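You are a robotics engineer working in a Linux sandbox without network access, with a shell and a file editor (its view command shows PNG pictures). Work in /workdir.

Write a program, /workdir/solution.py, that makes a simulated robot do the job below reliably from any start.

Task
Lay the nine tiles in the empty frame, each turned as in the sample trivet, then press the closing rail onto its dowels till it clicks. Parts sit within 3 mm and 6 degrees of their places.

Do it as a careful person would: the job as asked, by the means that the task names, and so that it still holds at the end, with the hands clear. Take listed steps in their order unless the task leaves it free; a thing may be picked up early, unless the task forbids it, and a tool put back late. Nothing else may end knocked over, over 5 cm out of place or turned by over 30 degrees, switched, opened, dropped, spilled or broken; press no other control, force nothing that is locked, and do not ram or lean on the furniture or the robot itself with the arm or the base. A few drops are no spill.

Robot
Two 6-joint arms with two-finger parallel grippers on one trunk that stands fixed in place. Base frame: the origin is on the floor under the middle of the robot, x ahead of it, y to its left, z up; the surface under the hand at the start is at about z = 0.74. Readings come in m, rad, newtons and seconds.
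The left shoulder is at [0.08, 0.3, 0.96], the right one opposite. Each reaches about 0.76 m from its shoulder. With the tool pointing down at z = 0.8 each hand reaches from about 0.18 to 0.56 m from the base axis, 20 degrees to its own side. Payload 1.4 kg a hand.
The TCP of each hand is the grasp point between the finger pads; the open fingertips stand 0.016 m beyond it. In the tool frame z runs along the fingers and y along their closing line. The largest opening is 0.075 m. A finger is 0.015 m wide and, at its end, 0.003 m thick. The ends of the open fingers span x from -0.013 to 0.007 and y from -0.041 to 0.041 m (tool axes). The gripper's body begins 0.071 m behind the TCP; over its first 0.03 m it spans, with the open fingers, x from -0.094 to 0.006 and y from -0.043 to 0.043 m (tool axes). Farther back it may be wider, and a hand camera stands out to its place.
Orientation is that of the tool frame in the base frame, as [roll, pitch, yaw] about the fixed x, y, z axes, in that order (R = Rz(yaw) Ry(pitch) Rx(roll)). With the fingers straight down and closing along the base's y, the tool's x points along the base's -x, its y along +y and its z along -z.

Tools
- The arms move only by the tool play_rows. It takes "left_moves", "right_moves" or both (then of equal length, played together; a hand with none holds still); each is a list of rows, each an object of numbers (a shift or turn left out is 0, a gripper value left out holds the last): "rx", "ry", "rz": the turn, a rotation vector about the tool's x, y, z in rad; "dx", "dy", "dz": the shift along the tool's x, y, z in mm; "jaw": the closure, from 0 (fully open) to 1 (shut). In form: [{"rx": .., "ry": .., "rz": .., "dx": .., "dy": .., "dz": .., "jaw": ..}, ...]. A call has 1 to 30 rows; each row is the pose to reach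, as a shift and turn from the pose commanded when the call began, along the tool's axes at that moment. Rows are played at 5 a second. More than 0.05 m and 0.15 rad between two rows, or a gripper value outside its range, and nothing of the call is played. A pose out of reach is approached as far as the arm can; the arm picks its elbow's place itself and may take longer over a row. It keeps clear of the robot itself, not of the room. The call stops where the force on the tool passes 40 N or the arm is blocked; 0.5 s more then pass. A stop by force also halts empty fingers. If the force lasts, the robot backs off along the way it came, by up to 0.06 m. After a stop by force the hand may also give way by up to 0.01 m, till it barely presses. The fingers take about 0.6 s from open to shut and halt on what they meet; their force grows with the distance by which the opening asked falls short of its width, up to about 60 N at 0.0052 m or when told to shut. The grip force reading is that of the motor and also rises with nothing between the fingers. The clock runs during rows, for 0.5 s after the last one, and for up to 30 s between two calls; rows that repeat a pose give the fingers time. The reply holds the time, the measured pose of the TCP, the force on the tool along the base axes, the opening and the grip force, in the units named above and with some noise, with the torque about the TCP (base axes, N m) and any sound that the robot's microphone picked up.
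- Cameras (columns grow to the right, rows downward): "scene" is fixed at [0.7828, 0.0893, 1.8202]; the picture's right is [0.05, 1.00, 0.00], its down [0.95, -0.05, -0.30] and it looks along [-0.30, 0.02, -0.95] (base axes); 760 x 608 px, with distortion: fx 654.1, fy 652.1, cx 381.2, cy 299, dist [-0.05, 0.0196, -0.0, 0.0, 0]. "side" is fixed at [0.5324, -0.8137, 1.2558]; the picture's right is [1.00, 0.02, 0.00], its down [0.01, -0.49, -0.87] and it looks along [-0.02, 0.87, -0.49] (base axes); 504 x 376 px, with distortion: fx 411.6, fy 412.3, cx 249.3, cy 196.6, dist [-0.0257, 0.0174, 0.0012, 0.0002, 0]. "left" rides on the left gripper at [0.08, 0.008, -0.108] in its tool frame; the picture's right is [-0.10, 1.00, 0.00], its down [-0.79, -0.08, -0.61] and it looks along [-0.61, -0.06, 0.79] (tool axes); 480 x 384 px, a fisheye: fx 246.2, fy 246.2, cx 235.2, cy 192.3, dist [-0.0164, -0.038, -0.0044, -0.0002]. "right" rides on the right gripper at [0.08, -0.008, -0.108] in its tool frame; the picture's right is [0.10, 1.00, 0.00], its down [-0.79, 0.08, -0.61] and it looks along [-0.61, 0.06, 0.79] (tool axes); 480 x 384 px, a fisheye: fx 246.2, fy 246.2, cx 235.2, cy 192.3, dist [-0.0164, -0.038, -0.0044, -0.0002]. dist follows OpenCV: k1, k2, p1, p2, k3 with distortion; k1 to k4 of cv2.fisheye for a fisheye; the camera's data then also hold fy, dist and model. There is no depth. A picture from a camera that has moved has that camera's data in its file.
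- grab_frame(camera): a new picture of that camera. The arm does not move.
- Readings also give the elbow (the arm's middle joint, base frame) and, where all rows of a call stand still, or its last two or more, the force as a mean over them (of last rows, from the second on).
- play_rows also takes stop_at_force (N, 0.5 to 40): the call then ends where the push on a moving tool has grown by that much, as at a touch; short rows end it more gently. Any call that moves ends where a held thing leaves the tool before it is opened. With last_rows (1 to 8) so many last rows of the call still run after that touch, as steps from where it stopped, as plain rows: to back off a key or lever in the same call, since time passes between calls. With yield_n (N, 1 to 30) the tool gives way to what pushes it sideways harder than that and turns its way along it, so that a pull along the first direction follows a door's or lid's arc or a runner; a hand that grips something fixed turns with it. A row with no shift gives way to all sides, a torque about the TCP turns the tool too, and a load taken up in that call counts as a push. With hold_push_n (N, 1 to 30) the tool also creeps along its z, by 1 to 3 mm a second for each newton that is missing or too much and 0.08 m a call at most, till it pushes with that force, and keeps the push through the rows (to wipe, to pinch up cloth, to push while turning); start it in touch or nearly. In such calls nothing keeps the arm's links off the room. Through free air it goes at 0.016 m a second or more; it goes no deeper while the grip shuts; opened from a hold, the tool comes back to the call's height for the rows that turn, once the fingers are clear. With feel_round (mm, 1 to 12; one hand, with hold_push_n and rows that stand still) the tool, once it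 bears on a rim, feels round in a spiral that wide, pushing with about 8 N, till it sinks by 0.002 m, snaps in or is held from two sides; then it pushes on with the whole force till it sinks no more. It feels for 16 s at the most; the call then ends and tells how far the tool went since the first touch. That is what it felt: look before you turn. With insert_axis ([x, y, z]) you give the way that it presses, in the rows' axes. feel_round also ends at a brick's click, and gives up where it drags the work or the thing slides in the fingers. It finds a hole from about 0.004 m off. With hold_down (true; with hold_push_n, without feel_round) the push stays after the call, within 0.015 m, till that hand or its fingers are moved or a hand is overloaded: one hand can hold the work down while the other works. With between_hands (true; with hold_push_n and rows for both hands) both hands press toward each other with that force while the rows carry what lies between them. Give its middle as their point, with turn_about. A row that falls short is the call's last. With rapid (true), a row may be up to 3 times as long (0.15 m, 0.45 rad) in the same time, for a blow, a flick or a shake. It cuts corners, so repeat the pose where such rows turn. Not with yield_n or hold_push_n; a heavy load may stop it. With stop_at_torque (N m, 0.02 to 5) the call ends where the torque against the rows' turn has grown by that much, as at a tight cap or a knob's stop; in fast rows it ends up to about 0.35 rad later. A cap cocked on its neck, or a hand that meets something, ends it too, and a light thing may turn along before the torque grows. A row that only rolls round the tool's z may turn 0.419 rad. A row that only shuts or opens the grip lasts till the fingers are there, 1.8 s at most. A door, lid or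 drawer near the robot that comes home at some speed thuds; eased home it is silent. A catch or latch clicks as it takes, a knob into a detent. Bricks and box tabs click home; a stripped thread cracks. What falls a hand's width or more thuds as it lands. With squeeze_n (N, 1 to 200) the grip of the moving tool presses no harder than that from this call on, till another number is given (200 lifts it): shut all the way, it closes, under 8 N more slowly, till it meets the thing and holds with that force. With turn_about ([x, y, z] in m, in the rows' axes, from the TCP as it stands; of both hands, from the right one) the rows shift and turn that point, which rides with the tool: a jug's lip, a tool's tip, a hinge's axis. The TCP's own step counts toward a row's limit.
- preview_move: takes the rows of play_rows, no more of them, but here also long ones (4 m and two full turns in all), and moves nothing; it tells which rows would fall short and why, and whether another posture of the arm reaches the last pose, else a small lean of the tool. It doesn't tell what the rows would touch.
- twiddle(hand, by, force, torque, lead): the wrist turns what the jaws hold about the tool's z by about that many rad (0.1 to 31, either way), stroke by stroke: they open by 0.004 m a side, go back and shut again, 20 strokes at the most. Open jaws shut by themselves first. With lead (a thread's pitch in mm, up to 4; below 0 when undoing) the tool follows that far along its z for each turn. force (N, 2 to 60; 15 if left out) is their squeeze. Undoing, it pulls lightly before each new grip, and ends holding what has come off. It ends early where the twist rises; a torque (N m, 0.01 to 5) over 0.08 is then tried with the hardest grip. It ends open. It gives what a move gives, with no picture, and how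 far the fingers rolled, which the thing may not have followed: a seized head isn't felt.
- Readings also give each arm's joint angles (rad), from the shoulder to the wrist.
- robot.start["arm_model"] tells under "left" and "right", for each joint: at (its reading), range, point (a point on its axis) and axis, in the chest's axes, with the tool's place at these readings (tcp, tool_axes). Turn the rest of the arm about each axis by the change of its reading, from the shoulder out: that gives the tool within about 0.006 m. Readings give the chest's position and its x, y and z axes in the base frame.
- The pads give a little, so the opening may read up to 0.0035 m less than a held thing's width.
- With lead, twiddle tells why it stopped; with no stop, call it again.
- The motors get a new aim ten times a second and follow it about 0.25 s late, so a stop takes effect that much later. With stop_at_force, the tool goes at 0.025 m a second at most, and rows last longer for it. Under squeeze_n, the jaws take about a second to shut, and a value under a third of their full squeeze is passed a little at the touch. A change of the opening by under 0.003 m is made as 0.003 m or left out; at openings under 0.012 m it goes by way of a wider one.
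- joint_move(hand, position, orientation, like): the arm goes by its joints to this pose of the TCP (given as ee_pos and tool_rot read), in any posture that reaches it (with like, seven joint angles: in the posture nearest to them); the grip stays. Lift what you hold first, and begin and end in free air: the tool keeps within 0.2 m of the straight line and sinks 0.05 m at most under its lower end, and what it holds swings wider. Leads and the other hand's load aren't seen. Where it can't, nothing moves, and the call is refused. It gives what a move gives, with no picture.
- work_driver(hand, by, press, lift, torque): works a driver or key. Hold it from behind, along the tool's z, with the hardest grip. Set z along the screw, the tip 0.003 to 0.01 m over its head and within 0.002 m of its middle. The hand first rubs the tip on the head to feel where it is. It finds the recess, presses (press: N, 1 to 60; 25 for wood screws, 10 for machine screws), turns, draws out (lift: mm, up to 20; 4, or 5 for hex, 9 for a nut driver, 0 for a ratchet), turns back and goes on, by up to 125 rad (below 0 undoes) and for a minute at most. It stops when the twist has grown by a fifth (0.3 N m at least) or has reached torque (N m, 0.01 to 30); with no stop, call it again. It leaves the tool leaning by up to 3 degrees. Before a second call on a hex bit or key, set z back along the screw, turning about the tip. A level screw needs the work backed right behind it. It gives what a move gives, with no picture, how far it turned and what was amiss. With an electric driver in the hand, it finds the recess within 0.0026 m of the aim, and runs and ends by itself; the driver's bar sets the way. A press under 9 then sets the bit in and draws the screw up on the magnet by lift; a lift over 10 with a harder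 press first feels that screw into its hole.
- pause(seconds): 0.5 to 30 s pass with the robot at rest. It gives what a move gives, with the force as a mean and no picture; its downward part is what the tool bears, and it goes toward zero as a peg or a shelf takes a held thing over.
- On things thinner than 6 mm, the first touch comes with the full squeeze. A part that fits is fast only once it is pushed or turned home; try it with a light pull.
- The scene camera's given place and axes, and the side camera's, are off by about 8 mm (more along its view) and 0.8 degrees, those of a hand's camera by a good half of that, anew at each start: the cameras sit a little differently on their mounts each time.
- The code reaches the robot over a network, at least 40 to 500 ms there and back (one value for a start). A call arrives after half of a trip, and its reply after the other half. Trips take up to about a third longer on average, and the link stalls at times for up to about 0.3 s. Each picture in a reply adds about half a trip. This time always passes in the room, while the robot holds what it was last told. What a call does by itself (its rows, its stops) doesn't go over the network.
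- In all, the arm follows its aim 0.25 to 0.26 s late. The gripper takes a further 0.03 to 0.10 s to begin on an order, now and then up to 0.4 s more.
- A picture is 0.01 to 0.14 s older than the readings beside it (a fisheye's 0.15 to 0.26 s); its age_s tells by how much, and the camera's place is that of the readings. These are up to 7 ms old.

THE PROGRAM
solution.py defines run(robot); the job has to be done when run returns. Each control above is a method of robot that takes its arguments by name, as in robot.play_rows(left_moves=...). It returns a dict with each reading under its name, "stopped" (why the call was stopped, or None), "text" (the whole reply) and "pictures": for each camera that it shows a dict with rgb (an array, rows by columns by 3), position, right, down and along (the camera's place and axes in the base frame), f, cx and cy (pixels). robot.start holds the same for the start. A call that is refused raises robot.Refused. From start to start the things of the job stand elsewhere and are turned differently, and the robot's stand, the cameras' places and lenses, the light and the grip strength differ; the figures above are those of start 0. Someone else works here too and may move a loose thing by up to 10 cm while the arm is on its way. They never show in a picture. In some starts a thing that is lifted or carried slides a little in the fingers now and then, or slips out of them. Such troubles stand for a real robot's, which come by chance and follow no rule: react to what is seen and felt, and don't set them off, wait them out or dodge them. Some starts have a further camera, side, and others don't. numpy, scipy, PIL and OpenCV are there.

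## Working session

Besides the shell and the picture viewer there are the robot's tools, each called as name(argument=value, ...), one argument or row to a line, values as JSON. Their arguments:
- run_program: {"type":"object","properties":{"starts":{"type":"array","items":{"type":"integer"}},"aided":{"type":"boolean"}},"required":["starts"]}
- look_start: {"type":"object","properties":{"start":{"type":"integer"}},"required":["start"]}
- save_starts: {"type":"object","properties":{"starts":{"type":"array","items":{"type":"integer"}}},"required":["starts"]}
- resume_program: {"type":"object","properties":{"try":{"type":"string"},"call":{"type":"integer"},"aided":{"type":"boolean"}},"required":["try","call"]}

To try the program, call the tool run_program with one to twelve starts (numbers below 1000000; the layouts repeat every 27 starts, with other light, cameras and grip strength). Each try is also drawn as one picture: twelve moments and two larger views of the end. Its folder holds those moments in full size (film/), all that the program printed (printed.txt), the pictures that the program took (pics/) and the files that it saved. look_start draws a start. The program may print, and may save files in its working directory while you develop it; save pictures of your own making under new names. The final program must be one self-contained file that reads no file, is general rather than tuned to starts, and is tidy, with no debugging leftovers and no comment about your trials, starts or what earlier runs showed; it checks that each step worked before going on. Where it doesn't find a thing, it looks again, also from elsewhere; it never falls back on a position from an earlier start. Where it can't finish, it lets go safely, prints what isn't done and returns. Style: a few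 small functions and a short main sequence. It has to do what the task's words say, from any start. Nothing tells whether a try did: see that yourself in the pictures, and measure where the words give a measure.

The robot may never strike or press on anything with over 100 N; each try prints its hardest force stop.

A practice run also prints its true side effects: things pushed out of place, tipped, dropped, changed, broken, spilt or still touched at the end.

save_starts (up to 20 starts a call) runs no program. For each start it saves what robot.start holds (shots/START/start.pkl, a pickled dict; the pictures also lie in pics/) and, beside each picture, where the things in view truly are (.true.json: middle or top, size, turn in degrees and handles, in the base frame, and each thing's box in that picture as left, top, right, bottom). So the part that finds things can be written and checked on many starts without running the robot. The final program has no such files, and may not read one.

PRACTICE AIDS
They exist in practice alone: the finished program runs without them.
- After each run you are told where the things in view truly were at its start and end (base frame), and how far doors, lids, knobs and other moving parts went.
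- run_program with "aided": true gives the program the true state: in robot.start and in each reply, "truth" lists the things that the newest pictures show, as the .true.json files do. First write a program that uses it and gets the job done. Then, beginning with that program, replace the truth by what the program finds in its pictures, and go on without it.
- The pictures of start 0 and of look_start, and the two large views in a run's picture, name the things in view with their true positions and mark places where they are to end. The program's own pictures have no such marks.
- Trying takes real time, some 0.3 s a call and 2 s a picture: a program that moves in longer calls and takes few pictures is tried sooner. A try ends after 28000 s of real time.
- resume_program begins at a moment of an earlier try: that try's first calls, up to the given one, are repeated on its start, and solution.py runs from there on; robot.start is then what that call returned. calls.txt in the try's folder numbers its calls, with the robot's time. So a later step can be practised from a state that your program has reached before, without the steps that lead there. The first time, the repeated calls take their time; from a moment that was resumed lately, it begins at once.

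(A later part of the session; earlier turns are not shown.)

```bash
cd /workdir && cat src/e_map.py && cat src/z_dev.py && cat x4.py && cat build.sh
```

```text
# ---------------------------------------------------------------- what lies where

def read_sample(view, guess):
    """The sample's pose and, for each cell, its tile and that tile's quarter turns; None if it does not show well."""
    kinds = [(shape, turns) for shape in TILES for turns in range(round(shape.period / QUARTER))]
    overhead, readings = np.array([0, 0, 10.0]), []
    templates = [template([Thing(shape, turn(z=turns * QUARTER))], np.eye(4), overhead, PITCH / 20)
                 for shape, turns in kinds]
    for stretch in np.linspace(-0.15, 0.15, 21):
        plane = shift(*stretch * (guess[:3, 3] - view.pose[:3, 3])) @ guess
        scores, places = likeness(view, plane, (0.22, 0.25), PITCH / 20, templates)
        total = sum(np.roll(scores.max(0), (-20 * row, -20 * column), (0, 1)) for row, column in CELLS)[20:-20, 20:-20]
        i, j = np.array(np.unravel_index(total.argmax(), total.shape)) + 20
        readings.append((total.max(), shift(*places[i, j] - plane[:3, 3]) @ plane,
                         {(row, column): scores[:, i + 20 * row, j + 20 * column] for row, column in CELLS}))
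    _, pose, cells = max(readings, key=lambda reading: reading[0])
    if min(scores.max() for scores in cells.values()) < 0.55:
        return None
    return pose, {cell: kinds[scores.argmax()] for cell, scores in cells.items()}


class Table:
    """The map of the table: the frame, the sample, the loose things and the tiles that are laid."""

    def __init__(self):
        self.frame, self.easel, self.pattern = None, None, None
        self.loose, self.laid, self.rail = [], {}, None
        self.clicked, self.closed, self.disturbed = False, False, False
        self.mishaps, self.tried, self.misses, self.pushes = 0, [], [], []

    def place(self, cell):
        """Where a cell's tile belongs, in the frame's axes."""
        return shift(cell[0] * PITCH, cell[1] * PITCH, THICK) @ turn(z=self.pattern[cell][1] * QUARTER)

    def laid_tiles(self):
        return [tile.moved(self.frame.pose) for tile in self.laid.values()]

    def laid_things(self):
        return self.laid_tiles() + ([self.rail.moved(self.frame.pose)] if self.rail else [])

    def things(self, but=None):
        return [thing for thing in (self.frame, *self.laid_things(), *self.loose) if thing is not but]

    def suits(self, tile, cell):
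        """Whether a tile is the cell's kind, is turned its way and lies in line to be pushed or spread into it."""
        miss = difference(inv(self.frame.pose) @ tile.pose, self.place(cell))
        return (tile.shape is self.pattern[cell][0] and -40 * MM < miss[0] < 5 * MM and abs(miss[1]) < 14 * MM
                and abs(wrap(miss[5], tile.shape.period)) < 10 * DEG)

    def adopt(self, thing, cell):
        """Notes a loose thing as put in; from then on its pose is kept in the frame's axes."""
        self.loose.remove(thing)
        if thing.shape is RAIL:
            self.rail = thing.moved(inv(self.frame.pose))
        else:
            self.laid[cell] = thing.moved(inv(self.frame.pose))

    def shortfall(self, cell):
        """How far a laid tile's nearest corner sticks out in front of its row."""
        pose = self.laid[cell].pose
        return ROW_STOPS[cell[0]] - pose[0, 3] + 25 * MM * max(0, abs(wrap(yaw_of(pose), QUARTER)) - 0.5 * DEG)

    def short_cells(self):
        """The cells whose tiles are still to be pushed home."""
        return [cell for cell in self.foremost() if self.shortfall(cell) > 1.2 * MM and self.pushes.count(cell) < 5]

    def is_narrow(self, row):
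        """Whether a row's outer tiles are laid and leave too little room for its middle one."""
        outer = [self.laid[cell].pose[1, 3] for cell in ((row, 1), (row, -1)) if cell in self.laid]
        return len(outer) == 2 and (row, 0) not in self.laid and outer[0] - outer[1] < 101.8 * MM

    def strays(self):
        """The loose things that lie on the frame or right beside it."""
        return [thing for thing in self.loose if self.in_frame(thing.pose, 26 * MM)]

    def foremost(self):
        """The laid cells that have no tile in front of them."""
        return [(row, column) for row, column in self.laid if (row - 1, column) not in self.laid]

    def grudge(self, arm, tool):
        """A cost for taking hold as in an earlier step that may not have worked."""
        return sum(0.4 for other, pose in self.tried
                   if other is arm and apart(pose, tool) < 0.01 and norm(difference(pose, tool)[3:]) < 6 * DEG)

    def open_cells(self):
        """The cells that can be filled now: rows from the back, and in a row the middle last."""
        left = [cell for cell in CELLS if cell not in self.laid]
        return [cell for cell in left if cell[0] == left[0][0] and abs(cell[1]) == abs(left[0][1])]

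    def missing(self, shape):
        """How many things of this shape are still to be put in and are not on the map."""
        wanted = [self.pattern[cell][0] for cell in CELLS if cell not in self.laid] + [RAIL] * (not self.rail)
        return wanted.count(shape) - sum(thing.shape is shape for thing in self.loose)

    def is_clear(self):
        """Whether all loose things are known to lie away from the frame."""
        return not self.strays() and all(self.missing(shape) <= 0 for shape in (*TILES, RAIL))

    def in_frame(self, pose, margin=0.0):
        return np.abs((inv(self.frame.pose) @ pose)[:2, 3]).max() < FRAME.boxes[0][1][0] + margin

    def resting(self, shape, pose):
        """The pose of a thing that lies flat at this place."""
        return level(pose, TABLE + FLOOR * self.in_frame(pose) - shape.boxes[0][0][2])

    def ways_to_lie(self, pose):
        """The poses that a thing may have at about this one: near the frame, it may also lie or lean on it."""
        if not self.in_frame(pose, 40 * MM):
            return [pose]
        x, y = (inv(self.frame.pose) @ pose)[:2, 3]
        side = self.frame.pose @ turn(z=QUARTER * round(np.arctan2(y, x) / QUARTER))
        own = inv(side) @ pose
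        return [pose, level(pose, TABLE + FLOOR + 2 * THICK), side @ LEANING @ shift(y=own[1, 3]) @ turn(z=yaw_of(own))]

    def find_frame(self, view):
        """Puts the frame on the map if the view shows it, leaving out the shadow behind its back wall."""
        guess, half = (self.frame, 0.13) if self.frame else (Thing(FRAME, shift(0.5, 0, TABLE + FLOOR)), (0.3, 0.5))
        score, pose = next(candidates(view, guess, half, 0.5, self.laid_things()), (0, None))
        if score > 0.66:
            view.hide(apply(pose, MM * np.array([(86, -100, 0), (112, -100, 0), (112, 100, 0), (86, 100, 0)])))
            self.frame = Thing(FRAME, pose)
            self.frame.pose = fit(view, self.frame, riders=self.laid_things(), slack=FLAT)[0]
        return self.frame is not None

    def find_sample(self, view):
        """Reads the pattern off the sample on its easel, if the view shows it."""
        reading = read_sample(view, shift(0.25, 0, 0.12) @ self.frame.pose @ turn(y=-EASEL_TILT))
        if reading:
            self.easel, self.pattern = Thing(EASEL, reading[0]), reading[1]
        return self.pattern is not None

    def find_loose(self, view, thorough=False):
        """Puts what the view shows on the map. Things that it does not show stay, as far as their number allows."""
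        for thing in (self.easel, *([] if thorough else self.laid_tiles())):
            view.hide_thing(thing)
        for shape in [*TILES, RAIL]:
            known = [thing for thing in self.loose if thing.shape is shape]
            self.loose = [thing for thing in self.loose if thing.shape is not shape]
            if shape is RAIL:
                view.hide_thing(Thing(WALLS if thorough else FRAME, self.frame.pose))
            for thing in [*self.sightings(view, shape, thorough), *known] if self.missing(shape) > 0 else ():
                if self.missing(shape) > 0 and not any(is_same(thing, other) for other in self.things()):
                    self.loose.append(thing)

    def sightings(self, view, shape, thorough):
        """The things of this shape that the view shows, the clearest first; if thorough, also tiles that lean."""
        areas, found = [(shift(0.5, 0, TABLE + THICK), (0.34, 0.66))], []
        if thorough and shape is not RAIL:
            areas += [(self.frame.pose @ turn(z=side * QUARTER) @ LEANING, (0.02, 0.11)) for side in range(4)]
        tint = (0.25, 3, 0.5) if shape is RAIL else 1
        searches = (candidates(view, Thing(shape, plane), half, np.pi, tint=tint) for plane, half in areas)
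        for score, pose in (best for search in searches for best in itertools.islice(search, 10)):
            pose, agreement = fit(view, Thing(shape, pose), slack=FLAT, scales=(1.5, 1))
            agreement -= 0.25 * sum(apart(pose, other) < 0.02 for other in self.misses)
            shown = sample(view.clear, view.pixels(apply(pose, shape.points))[None]).mean()
            if score > 0.55 and shown > 0.7 and (is_brown(view, pose) and score + agreement > 0.95 if shape is RAIL
                                                 else score + agreement > 1.15):
                found.append((score + agreement, Thing(shape, self.resting(shape, pose))))
        return [thing for _, thing in sorted(found, key=lambda sighting: -sighting[0])]


def is_same(one, other):
    return (one.shape is other.shape and apart(one.pose, other.pose) < 0.03
            and abs(wrap(yaw_of(one.pose) - yaw_of(other.pose), one.shape.period)) < 20 * DEG)


def is_brown(view, pose):
    """Whether a rail at this pose is redder than the table beside it, as shadows and the robot's parts are not."""
    strip = plane_grid(pose, (0.07, 0.02), 0.005)
    light, red, _ = np.median(sample(view.image, view.pixels(strip)), axis=0).T
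    redness = red / (light + 10)
    return redness[4] > max(redness[0], redness[-1]) + 0.02



# ================= development harness
import pickle,time,traceback,os
LOG=[];PICS=[];NOW=[0,0];TRUTH=[None];LIMIT=[1700]
np.set_printoptions(precision=1,suppress=True,linewidth=220)
def say(*a): print('%5.0f'%NOW[0],*a)
def six(T): return '[%.1f %.1f %.1f | %.1f %.1f %.1f]'%tuple(twist(T)/[MM,MM,MM,DEG,DEG,DEG])
def flat(T): return '(%.1f %.1f %.1f y%.1f t%.1f)'%(*T[:3,3]/MM,yaw_of(T)/DEG,tilt_of(T)/DEG)
class Spy:
    def __init__(s,r): s.r=r;s.start=r.start;s.Refused=r.Refused
    def __getattr__(s,n):
        def call(**k):
            r=getattr(s.r,n)(**k);NOW[1]+=1
            if 't' in r: NOW[0]=r['t']
            if 'truth' in r and n=='grab_frame': TRUTH[0]=r['truth'];LOG.append(('truth',NOW[1],r['truth']))
            for c in r.get('pictures',{}).values():
                c['n']=len(PICS);PICS.append({**c,'rgb':cv2.imencode('.png',c['rgb'])[1],'t':NOW[0],'call':NOW[1]})
            if n!='grab_frame':
                extra=[l for l in r['text'].split('\n') if not l.startswith(("t:","left_","right_","chest")) and "joints allow" not in l]
                extra=[l for l in extra if not l.startswith('stops so far')]
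                if extra: say('   TEXT',NOW[1],extra)
                LOG.append(('call',NOW[1],n,{a:b for a,b in r.items() if a not in('text','pictures','truth')}))
            return r
        return call
def pack(ts): return [(t.shape.name,t.pose.copy()) for t in ts]
def wrapf(name,before=None,after=None):
    f=globals()[name]
    def g(*a,**k):
        if before: before(*a,**k)
        r=f(*a,**k)
        if after: after(r,*a,**k)
        return r
    globals()[name]=g
AG=[0]
wrapf('fit',after=lambda r,*a,**k:AG.__setitem__(0,r[1]))
def _loc(r,view,thing,others=(),riders=(),half=15*MM,swing=6*DEG,slack=FREE,**k):
    LOG.append(('locate',view.picture['n'],view.pose.copy(),np.packbits(view.clear>0),pack([thing]),pack(others),pack(riders),half,swing,slack,r,AG[0],k))
    say('    p%d'%view.picture['n'],thing.shape.name,'ag %.2f'%AG[0],'NOT FOUND' if r is None else six(inv(thing.pose)@r))
wrapf('locate',after=_loc)
def _anchor(arm,view,known,seen): LOG.append(('anchor',arm.name,arm.joints.copy(),known@inv(seen)@arm.pose,NOW[0]))
wrapf('anchor',before=_anchor)
def _step(s,robot,table,arms):
    say('MAP frame',flat(table.frame.pose),'missing',[table.missing(x) for x in TILES+[RAIL]],'call',NOW[1])
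    LOG.append(('map',NOW[1],pickle.dumps((pack(table.things()),table.easel.pose,{c:(t.shape.name,t.pose) for c,t in table.laid.items()}))))
    if isinstance(s,Step): say('STEP',s.skill.__name__,s.arm.name,s.thing.shape.name,flat(s.thing.pose),'lean %.0f'%(180-tilt_of(s.grip)/DEG),'->',s.cell,flat(s.goal) if s.goal is not None else '')
wrapf('next_step',after=_step)
STATES={}
def _state(robot,table,arms):
    def name(x): return x.shape.name,x.pose.copy()
    STATES[NOW[1]]=pickle.dumps(([{k:v for k,v in a.__dict__.items() if k not in('robot','reading','load')} for a in arms],name(table.frame),table.easel.pose,{c:(s.name,k) for c,(s,k) in table.pattern.items()},[name(x) for x in table.loose],{c:name(x) for c,x in table.laid.items()},table.rail and name(table.rail)))
    say('STATE at call',NOW[1])
    if NOW[0]>LIMIT[0]: raise Failed('dev time limit')
wrapf('do_next_step',before=_state)
def restore(robot,blob):
    A,f,e,p,lo,la,r=pickle.loads(blob);SH={s.name:s for s in TILES+[RAIL,FRAME]};arms=[]
    for d in A:
        a=Arm.__new__(Arm);a.__dict__.update(d);a.robot=robot;a.load=None;arms.append(a)
    T=lambda x:Thing(SH[x[0]],x[1])
    t=Table();t.frame=T(f);t.easel=Thing(EASEL,e);t.pattern={c:(SH[n],k) for c,(n,k) in p.items()};t.loose=[T(x) for x in lo];t.laid={c:T(x) for c,x in la.items()};t.rail=r and T(r)
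    for a in arms: a.call('pause',seconds=0.5)
    return t,arms
wrapf('see_held',after=lambda r,table,step,view:say('   grip',flat(step.grip@shift(z=TIP)),'gap %.1f'%(step.arm.gap/MM),'F',step.arm.reading[step.arm.name+'_grip_force']))
wrapf('look_while_holding',after=lambda r,table,step:say('   held vs goal',(difference(r,step.goal)/[MM,MM,MM,DEG,DEG,DEG])))
wrapf('see_laid',after=lambda r,table,arm,*cells:say('   tile',*[flat(table.laid[c].pose) for c in cells],'tips',(inv(table.frame.pose)@arm.pose@shift(z=TIP))[:3,3]/MM))
wrapf('see_rail',after=lambda r,table,arm:say('   rail',flat(table.rail.pose),'off %.1f'%(r/MM)))
def ends(p): return (apply(inv(RAIL_SEAT)@p,[(DOWEL,0,0),(-DOWEL,0,0)])[::1 if (inv(RAIL_SEAT)@p)[0,0]>0 else -1]-[(DOWEL,0,0),(-DOWEL,0,0)]).ravel()/MM
wrapf('off_seat',after=lambda r,p:say('   SEAT',ends(p),r/MM))
wrapf('find_mount',after=lambda r,p,n,g:say('mount',(r[0]-n)[:3,3]/MM,'%.2f'%r[1]))
wrapf('calibrate',after=lambda r,t,arm:say('bias',arm.bias[:3]/MM,arm.bias[3:]/DEG))
_sg=Arm.set_gap
def _set_gap(a,g,**k):
    _sg(a,g,**k)
    if 33*MM<g<52*MM: say('   gap asked %.1f got %.1f F %.1f'%(g/MM,a.gap/MM,a.reading[a.name+'_grip_force']))
Arm.set_gap=_set_gap
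_run=run
def run(robot):
    try: _run(Spy(robot))
    finally: print('\n'*3+' '*1500);pickle.dump((robot.start,LOG,PICS),open('log.pkl','wb'));pickle.dump(STATES,open('states.pkl','wb'))

# ===== practice only: lets go of things over the frame to exercise the recovery
LIMIT[0]=2500
RNG=[None];COUNT=[0];PLAN=[None]
def _drop(table,step,x,y):
    arm=step.arm
    goal=above(table.frame.pose@shift(x-step.goal[0,3],y-step.goal[1,3])@step.goal@step.grip,LIFT-FLOOR)@turn(z=RNG[0].uniform(-.25,.25))
    if not arm.reaches(goal): return
    arm.move(goal)
    say('INJECT drop at %.0f %.0f'%(x/MM,y/MM))
    arm.set_gap(width_of(step.thing.shape)+12*MM);arm.set_gap(0)
    raise Failed('injected drop')
_li=lower_into
def lower_into(table,step,*a):
    if RNG[0] is None:
        RNG[0]=np.random.default_rng(int(abs(table.frame.pose[0,3])*1e6));PLAN[0]=set(RNG[0].choice(10,3,replace=False).tolist())
    COUNT[0]+=1
    if COUNT[0]-1 in PLAN[0]:
        k=RNG[0].uniform(0,1);side=np.sign(step.arm.base[1])
        x,y=(RNG[0].uniform(-110,50)*MM,side*RNG[0].uniform(-20,115)*MM)
        _drop(table,step,x,y)
    _li(table,step,*a)
_rt=rest_on_tiles;RC=[0]
def rest_on_tiles(table,step):
    RC[0]+=1
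    if RC[0]==1:
        _drop(table,step,RNG[0].uniform(-120,-40)*MM,np.sign(step.arm.base[1])*RNG[0].uniform(0,110)*MM)
    _rt(table,step)
_ns=next_step
def next_step(robot,table,arms):
    s=_ns(robot,table,arms)
    if TRUTH[0] and table.mishaps!=getattr(table,'_m',0):
        table._m=table.mishaps
        c=table.frame.pose[:3,3]
        say('TRUTH',[(t['name'][:1],*np.round(1e3*(np.array(t['centre'])-c)).astype(int).tolist(),t.get('yaw'),t.get('tilt')) for t in TRUTH[0] if 'centre' in t and np.abs(np.array(t['centre'])-c).max()<.16])
    return s
#!/bin/bash
# build.sh out.py [extra files]: joins the parts
out=$1; shift; cat /workdir/src/[a-y]_*.py "$@" > $out
```

```bash
cd /workdir && cat src/g_skills.py
```

```text
# ---------------------------------------------------------------- looking with a hand

# How near the hand has to get to a pose, along and about the base axes.
ROUGH = np.array([1.5 * MM, 1.5 * MM, 1.6 * MM, 2 * DEG, 2 * DEG, 1.5 * DEG])
FINE = np.array([0.7 * MM, 0.7 * MM, 1.3 * MM, 1.2 * DEG, 1.2 * DEG, 0.6 * DEG])
LENGTHWISE = np.array([0.7 * MM, 1.5 * MM, 1.4 * MM, 2 * DEG, 2 * DEG, 1.2 * DEG])
OVER_DOWELS = np.array([0.7 * MM, 0.7 * MM, 1.5 * MM, 0.7 * DEG, 1.5 * DEG, 0.35 * DEG])

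# How far a fit may shift and turn a thing.
IN_GRIP = np.array([0.01, 0.01, 0.005, 0.1, 0.1, 0.05])
AT_KNOWN_DEPTH = np.array([0.005, 0.002, 1e-5, 1e-4, 0.05, 0.03])
ON_A_DOWEL = np.array([0.15 * MM, 0.003, 0.002, 0.005, 0.02, 0.03])


def anchor(arm, view, known, seen):
    """Puts the arm's and the view's pose right, so that what was seen lies at its known pose."""
    error = known @ inv(seen)
    view.pose = error @ view.pose
    arm.correct(error @ arm.pose)


def see_frame(table, arm, view):
    """Finds the frame in a hand's view and takes the hand's pose from it."""
    for half, swing in ((15 * MM, 3 * DEG), (0.12, 25 * DEG)):
        seen = locate(view, table.frame, (), table.laid_things(), half=half, swing=swing)
        if seen is not None:
            break
    else:
        raise Failed('the frame does not show')
    if apart(seen, table.frame.pose) > 0.05 or abs(wrap(yaw_of(seen) - yaw_of(table.frame.pose))) > 9 * DEG:
        table.frame.pose = level(seen, TABLE + FLOOR)
    anchor(arm, view, table.frame.pose, seen)


def is_near(known, seen):
    """Whether the arm's errors alone can make a thing at the known pose show at the seen one."""
    miss = np.abs(difference(known, seen))
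    return norm(miss[:2]) < 20 * MM and miss[2] < 14 * MM and norm(miss[3:5]) < 6 * DEG and miss[5] < 5 * DEG


def seek(table, view, thing, half, swing):
    """A loose thing's pose in a hand's view, or None. It can be neither under the table nor where a laid tile is."""
    def is_possible(pose):
        return (apply(pose, thing.shape.points)[:, 2].min() > TABLE - 20 * MM
                and all(norm(pose[:3, 3] - tile.pose[:3, 3]) > 6 * MM for tile in table.laid_tiles()))

    found = (one for guess in table.ways_to_lie(thing.pose)
             for one in fits(view, Thing(thing.shape, guess), table.things(thing), half=half, swing=swing))
    return best_of((one for one in found if is_possible(one[0])), thing.shape.agreement)


def see_loose(table, arm, thing):
    """Finds a loose thing with the hand's camera and takes the hand's pose from it, if it lies as the map says."""
    view = arm.view()
    seen = seek(table, view, thing, 25 * MM, 8 * DEG)
    if seen is None:
        table.loose.remove(thing)
        table.misses.append(thing.pose)
        table.find_loose(view)
        raise Failed(f'the {thing.shape.name} does not lie where it was')
    if is_near(thing.pose, seen):
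        anchor(arm, view, thing.pose, seen)
    else:
        thing.pose = seen


def see_held(table, step, view):
    """Measures how the thing sits in the fingers, and leaves it out of the view."""
    held = Thing(step.thing.shape, step.arm.pose @ inv(step.grip))
    seen = locate(view, held, table.things(step.thing), half=12 * MM, swing=0,
                  slack=AT_KNOWN_DEPTH if step.rested else IN_GRIP)
    if seen is None:
        raise Failed(f'the {held.shape.name} does not show in the fingers')
    step.grip = inv(seen) @ step.arm.pose
    view.hide_thing(Thing(held.shape, seen))


def look_while_holding(table, step):
    """The held thing's pose in the frame's axes, from a new picture."""
    view = step.arm.view()
    see_held(table, step, view)
    see_frame(table, step.arm, view)
    return inv(table.frame.pose) @ step.arm.pose @ inv(step.grip)


def view_of_frame(table, arm):
    view = arm.view()
    see_frame(table, arm, view)
    return view


def highest_corner(shape, pose, goal):
    """How far the highest corner of a thing's top is above its goal."""
    low, high = shape.boxes[0][:2]
    return apply(inv(goal) @ pose, list(itertools.product((low[0], high[0]), (low[1], high[1]), [0])))[:, 2].max()


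def take_in(table, view, thing, cells):
    """Measures a thing on the frame. It counts as put in if it is on a dowel, or lies flat in one of the cells."""
    others = table.things(thing)
    for half, swing in ((14 * MM, 6 * DEG), (40 * MM, 25 * DEG)):
        seen = seek(table, view, thing, half, swing)
        if seen is not None:
            break
    else:
        return False
    thing.pose, flat = seen, table.resting(thing.shape, seen)
    if thing.shape is RAIL and off_seat(inv(table.frame.pose) @ seen).mean() < 8.5 * MM:
        thing.pose = fit(view, Thing(RAIL, above(table.frame.pose @ RAIL_SEAT, MM)), others, slack=ON_A_DOWEL)[0]
        cells = [None]
    elif thing.shape is not RAIL and highest_corner(thing.shape, seen, flat) < 4.5 * MM:
        thing.pose = fit(view, Thing(thing.shape, flat), others, slack=FLAT, scales=(1.4, 1, 1))[0]
        cells = [cell for cell in cells if table.suits(thing, cell)]
    else:
        cells = []
    if cells:
        table.adopt(thing, cells[0])
    return bool(cells)


def see_laid(table, arm, *cells):
    """Measures the tiles of these cells. One that does not lie in its cell counts as loose again."""
    view = view_of_frame(table, arm)
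    for cell in cells:
        tile = table.laid.pop(cell).moved(table.frame.pose)
        table.loose.append(tile)
        if not take_in(table, view, tile, [cell]):
            raise Failed(f'the {tile.shape.name} does not lie in its cell')


def see_rail(table, arm):
    """How far the rail is from home. If it is on neither dowel, it counts as loose again."""
    view, rail = view_of_frame(table, arm), table.rail.moved(table.frame.pose)
    table.rail = None
    table.loose.append(rail)
    if not take_in(table, view, rail, []) or off_seat(table.rail.pose).max() > COCKED:
        raise Failed('the rail is not on both its dowels')
    return off_seat(table.rail.pose).max()


def face_frame(table, arms, y=0.0):
    """Brings a hand in front of the frame, so that its camera looks in at y between the fingers. Gives that arm."""
    choices = [tips_at(-0.13, -0.06, lean) for lean in DEG * np.array([5, 15, -5, 25])]
    arm, grip = reaching(table, arms, choices, shift(y=y))
    park(*(other for other in arms if other is not arm))
    arm.set_gap(OPENING)
    approach(arm, table.frame.pose @ shift(y=y) @ grip)
    return arm


def inspect(table, arms):
    """Looks closely at all that strays on the frame and, once nothing can cover them, at the foremost tiles."""
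    for thing in table.strays():
        arm = face_frame(table, arms, 0.8 * (inv(table.frame.pose) @ thing.pose)[1, 3])
        take_in(table, view_of_frame(table, arm), thing, table.open_cells())
    if table.is_clear() and (table.disturbed or not table.open_cells()):
        if table.laid:
            see_laid(table, face_frame(table, arms), *table.foremost())
        table.disturbed = False


# ---------------------------------------------------------------- moving things

def approach(arm, goal):
    """Goes to the goal by way of the free air over the table."""
    arm.move(above(arm.pose, max(0, 0.86 - arm.pose[2, 3])), above(goal, max(0, 0.84 - goal[2, 3])), goal)


def park(*arms):
    for arm in arms:
        pose = shift(0.23, 0.44 * np.sign(arm.base[1]), 0.97) @ pointing(0)
        if not arm.is_at(pose, 20 * ROUGH):
            approach(arm, pose)


def topple_if_on_edge(table, step):
    """Tips the rail back onto its face, with a stroke away from the frame, if it stands on a narrow side."""
    arm, view, pose = step.arm, step.arm.view(), table.resting(RAIL_ON_EDGE, step.thing.pose)
    lying, standing = (fits(view, thing, table.things(step.thing), half=25 * MM, swing=8 * DEG)
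                       for thing in (step.thing, Thing(RAIL_ON_EDGE, pose)))
    seen = best_of((one for one in standing if is_near(pose, one[0])), max(0.5, *(one[1] for one in lying)))
    if seen is not None:
        anchor(arm, view, pose, seen)
        touch, away = above(step.grip, grip_depth(step.grip)), -np.sign((inv(pose) @ table.frame.pose)[1, 3])
        arm.set_gap(0, squeeze_n=10)
        arm.settle(above(pose @ touch, 6 * MM), ROUGH)
        arm.move(*(pose @ shift(0, away * y, -4 * MM) @ touch for y in (0, 17 * MM)), free=False)
        raise Failed('the rail stood on its edge')


def grasp(arm, shape):
    arm.set_gap(0, squeeze_n=30)
    if not -4.5 * MM < arm.gap - width_of(shape) < 2 * MM:
        raise Failed(f'the fingers did not close on the {shape.name}')


def pick(table, step):
    """Looks at a loose thing from close by, takes it and lifts it."""
    arm, thing = step.arm, step.thing
    gaps = width_of(thing.shape) + MM * np.array([24, 18, 14, 10])
    gap = next((g for g in gaps if hand_room(table, thing.pose @ step.grip, g, thing) > 6 * MM), gaps[-1])
    arm.set_gap(OPENING)
    approach(arm, above(thing.pose @ step.grip, LIFT))
    if thing.shape is RAIL:
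        topple_if_on_edge(table, step)
    see_loose(table, arm, thing)
    arm.move(above(thing.pose @ step.grip, 15 * MM))
    see_loose(table, arm, thing)
    arm.set_gap(gap)
    arm.settle(above(thing.pose @ step.grip, 13 * MM), ROUGH)
    arm.settle(thing.pose @ step.grip, ROUGH * [1, 1, 0.7, 1, 1, 1])
    if not arm.is_at(thing.pose @ step.grip, 2 * ROUGH):
        raise Failed(f'the fingers did not get down beside the {thing.shape.name}')
    grasp(arm, thing.shape)
    arm.load = step
    arm.move(above(arm.pose, LIFT))
    see_held(table, step, arm.view())


def release(table, step, play):
    """Opens the fingers by play and lifts them off the thing."""
    step.thing.pose = table.resting(step.thing.shape, step.arm.pose @ inv(step.grip))
    step.arm.load = None
    step.arm.set_gap(width_of(step.thing.shape) + play)
    step.arm.move(above(step.arm.pose, LIFT))


def put_down(table, step):
    """Carries a thing to a spot on the table."""
    if not step.arm.load:
        pick(table, step)
    step.arm.move(above(step.goal @ step.grip, LIFT))
    step.arm.move(above(step.goal @ step.grip, 9 * MM), above(step.goal @ step.grip, -3 * MM), free=False)
    release(table, step, 14 * MM)


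def drag(table, step):
    """Slides a thing along with closed fingertips, which press on a tile or hook behind the rail."""
    arm, thing = step.arm, step.thing
    table.tried.append((arm, thing.pose @ step.grip))
    arm.set_gap(0, squeeze_n=10)
    approach(arm, above(thing.pose @ step.grip, 30 * MM))
    see_loose(table, arm, thing)
    arm.move(above(thing.pose @ step.grip, 10 * MM))
    see_loose(table, arm, thing)
    arm.settle(above(thing.pose @ step.grip, 5 * MM), 1.5 * ROUGH)
    sink = (0, 0, -6 * MM) if thing.shape is RAIL else (-8 * MM, 0, -18 * MM)
    press = shift(*apply(turn(z=arm.bearing(thing.pose)), sink))
    start, end = (press @ pose @ step.grip for pose in (thing.pose, step.goal))
    arm.move(start, *(shift(*part * (end - start)[:3, 3]) @ start for part in (1 / 3, 2 / 3, 1)), free=False)
    arm.move(above(arm.pose, LIFT))
    thing.pose = step.goal


def hover(table, step, height, tolerance):
    """Brings the held thing exactly over its goal in the frame."""
    for _ in range(6):
        look_while_holding(table, step)
        goal = above(table.frame.pose @ step.goal, height) @ step.grip
        if step.arm.is_at(goal, 1.3 * tolerance):
            return
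        step.arm.settle(goal, tolerance)


def lower_into(table, step, clearance, depth, enough, tolerance):
    """Lowers the held thing from its clearance to a depth over its goal, and tries anew where it lands on a rim."""
    arm = step.arm
    arm.move(above(table.frame.pose @ step.goal @ step.grip, LIFT - FLOOR))
    for _ in range(8):
        hover(table, step, clearance, tolerance)
        goal = above(table.frame.pose @ step.goal, depth) @ step.grip
        arm.move(goal)
        for _ in range(3):
            if arm.pose[2, 3] > goal[2, 3] + 1.2 * MM:
                arm.nudge(goal, tolerance)
        if highest_corner(step.thing.shape, look_while_holding(table, step), step.goal) < enough:
            return
        arm.move(above(goal, clearance - depth + 2 * MM))
    raise Failed(f'the {step.thing.shape.name} does not go in')


def lay_tile(table, step):
    """Lowers a tile into the frame. An outer one is also slid back to its row's line."""
    pick(table, step)
    lower_into(table, step, 14 * MM, 0.4 * MM, 4 * MM, ROUGH if step.cell[1] else FINE)
    if step.cell[1]:
        step.goal = shift(ROW_STOPS[step.cell[0]] + 0.5 * MM - step.goal[0, 3]) @ step.goal
        step.arm.settle(table.frame.pose @ step.goal @ step.grip, LENGTHWISE)
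        hover(table, step, 0, LENGTHWISE)
    release(table, step, 8 * MM)
    table.adopt(step.thing, step.cell)
    see_laid(table, step.arm, step.cell)


def push_home(table, step):
    """Pushes a laid tile with two fingertips toward the back wall, till it is in line with its row."""
    arm, stop = step.arm, ROW_STOPS[step.cell[0]]

    def tile_at():
        return table.laid[step.cell].pose[:3, 3]

    def behind(x):
        return table.frame.pose @ shift(x, tile_at()[1], THICK) @ step.grip

    def pushed_to():
        return (inv(table.frame.pose) @ arm.pose @ inv(step.grip))[0, 3]

    arm.set_gap(24 * MM)
    approach(arm, above(behind(tile_at()[0] - 9 * MM), 18 * MM))
    see_laid(table, arm, step.cell)
    arm.settle(above(behind(tile_at()[0] - 7 * MM), 10 * MM), ROUGH)
    arm.settle(behind(tile_at()[0] - 6 * MM), ROUGH)
    slack = 0.0
    table.pushes.append(step.cell)
    for number in range(8):
        x = tile_at()[0]
        if table.shortfall(step.cell) < (0.6 if number else 0) * MM:
            break
        if x < stop - 10 * MM:
            arm.move(behind(stop - 5 * MM + slack))
        else:
            arm.nudge(behind(stop + slack), LENGTHWISE)
        tile_at()[0] = max(x, pushed_to() - slack)
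        see_laid(table, arm, step.cell)
        if tile_at()[0] > x + 1.5 * MM or pushed_to() - tile_at()[0] > slack:
            slack = pushed_to() - tile_at()[0]
    arm.move(shift(-8 * MM, 0, 4 * MM) @ arm.pose, shift(-10 * MM, 0, LIFT) @ arm.pose)
    see_laid(table, arm, step.cell)


def spread_row(table, step):
    """Opens the fingers between a row's outer tiles, which sets both against the walls."""
    arm, cells = step.arm, [(step.cell[0], 1), (step.cell[0], -1)]
    arm.set_gap(14 * MM)
    approach(arm, above(table.frame.pose @ step.grip, 20 * MM))
    see_laid(table, arm, *cells)
    arm.settle(above(table.frame.pose @ step.grip, 11 * MM), ROUGH)
    arm.settle(table.frame.pose @ step.grip, ROUGH * [1.5, 0.7, 0.8, 1, 1, 1])
    for gap in (36 * MM, 43 * MM, 49 * MM, 30 * MM):
        arm.set_gap(gap)
    arm.move(above(arm.pose, LIFT))
    for cell in cells:
        table.laid[cell].pose[1, 3] = cell[1] * PITCH
    see_laid(table, arm, *cells)


def rest_on_tiles(table, step):
    """Rests the held rail on the tiles, which levels it in the fingers and tells how deep they hold it.

    Fingers that hold it deep would meet the tiles before the dowels enter, so they take it anew, higher up.
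    """
    arm, rest = step.arm, shift(18 * MM, 0, THICK) @ step.goal
    for regrips_left in (2, 1, 0):
        step.rested = False
        arm.move(above(table.frame.pose @ rest @ step.grip, 12 * MM))
        look_while_holding(table, step)
        arm.move(above(table.frame.pose @ rest @ step.grip, -4 * MM), free=False)
        lying = level(look_while_holding(table, step), rest[2, 3])
        step.grip, step.rested = inv(table.frame.pose @ lying) @ arm.pose, True
        if grip_depth(step.grip) < 4.3 * MM or not regrips_left:
            break
        step.grip = above(step.grip, grip_depth(step.grip) - 2.5 * MM)
        arm.set_gap(27 * MM)
        arm.settle(table.frame.pose @ lying @ step.grip, ROUGH * [1, 1, 0.6, 1, 1, 1])
        grasp(arm, RAIL)
    arm.move(above(table.frame.pose @ rest @ step.grip, 8 * MM))


def set_rail(table, step):
    """Dabs the rail down over the dowels till both holes take them."""
    arm = step.arm
    pick(table, step)
    bearing = arm.bearing(table.frame.pose @ step.goal) - yaw_of(table.frame.pose)
    step.goal = shift(*apply(turn(z=bearing), (-0.8 * MM, 0, 0))) @ step.goal
    for number in range(16):
        if number % 4 == 0:
            rest_on_tiles(table, step)
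        hover(table, step, 15 * MM, OVER_DOWELS)
        goal = above(table.frame.pose @ step.goal, 3.5 * MM) @ step.grip
        arm.move(goal, free=False)
        if off_seat(look_while_holding(table, step)).max() < 8.5 * MM:
            release(table, step, 30 * MM)
            step.thing.pose = above(table.frame.pose @ RAIL_SEAT, 2 * MM)
            table.adopt(step.thing, None)
            return
        arm.move(above(goal, 14 * MM))
    raise Failed('the rail does not go onto its dowels')


def swing_rail(table, step):
    """Swings the rail's high end to and fro between half-open fingers, so that it drops onto its dowel."""
    arm = step.arm
    arm.set_gap(44 * MM)
    approach(arm, above(table.frame.pose @ step.grip, 15 * MM))
    view_of_frame(table, arm)
    arm.settle(table.frame.pose @ step.grip, ROUGH)
    arm.set_gap(27 * MM)
    for x in (4, 8, 0, -4, -8, 0):
        arm.settle(table.frame.pose @ shift(x * MM) @ step.grip, ROUGH)
    arm.move(above(arm.pose, LIFT))
    table.rail.pose = above(RAIL_SEAT, 2 * MM)


def press_rail(table, step):
    """Presses on the rail with open fingers, harder each time, till it clicks."""
    arm = step.arm
    arm.set_gap(60 * MM)
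    approach(arm, above(table.frame.pose @ step.grip, 35 * MM))
    see_rail(table, arm)
    for force in (21, 26, 30):
        arm.settle(above(table.frame.pose @ step.grip, 10 * MM), ROUGH)
        start = arm.joints
        arm.play([arm.aim] * 28, hold_push_n=force)
        table.clicked |= any(sound in arm.reading['text'] for sound in ('snap', 'click'))
        arm.jump(start)
        arm.move(above(table.frame.pose @ step.grip, 35 * MM))
        if see_rail(table, arm) < 2 * MM and table.clicked:
            table.closed = True
            return
    raise Failed('the rail does not click home')
```

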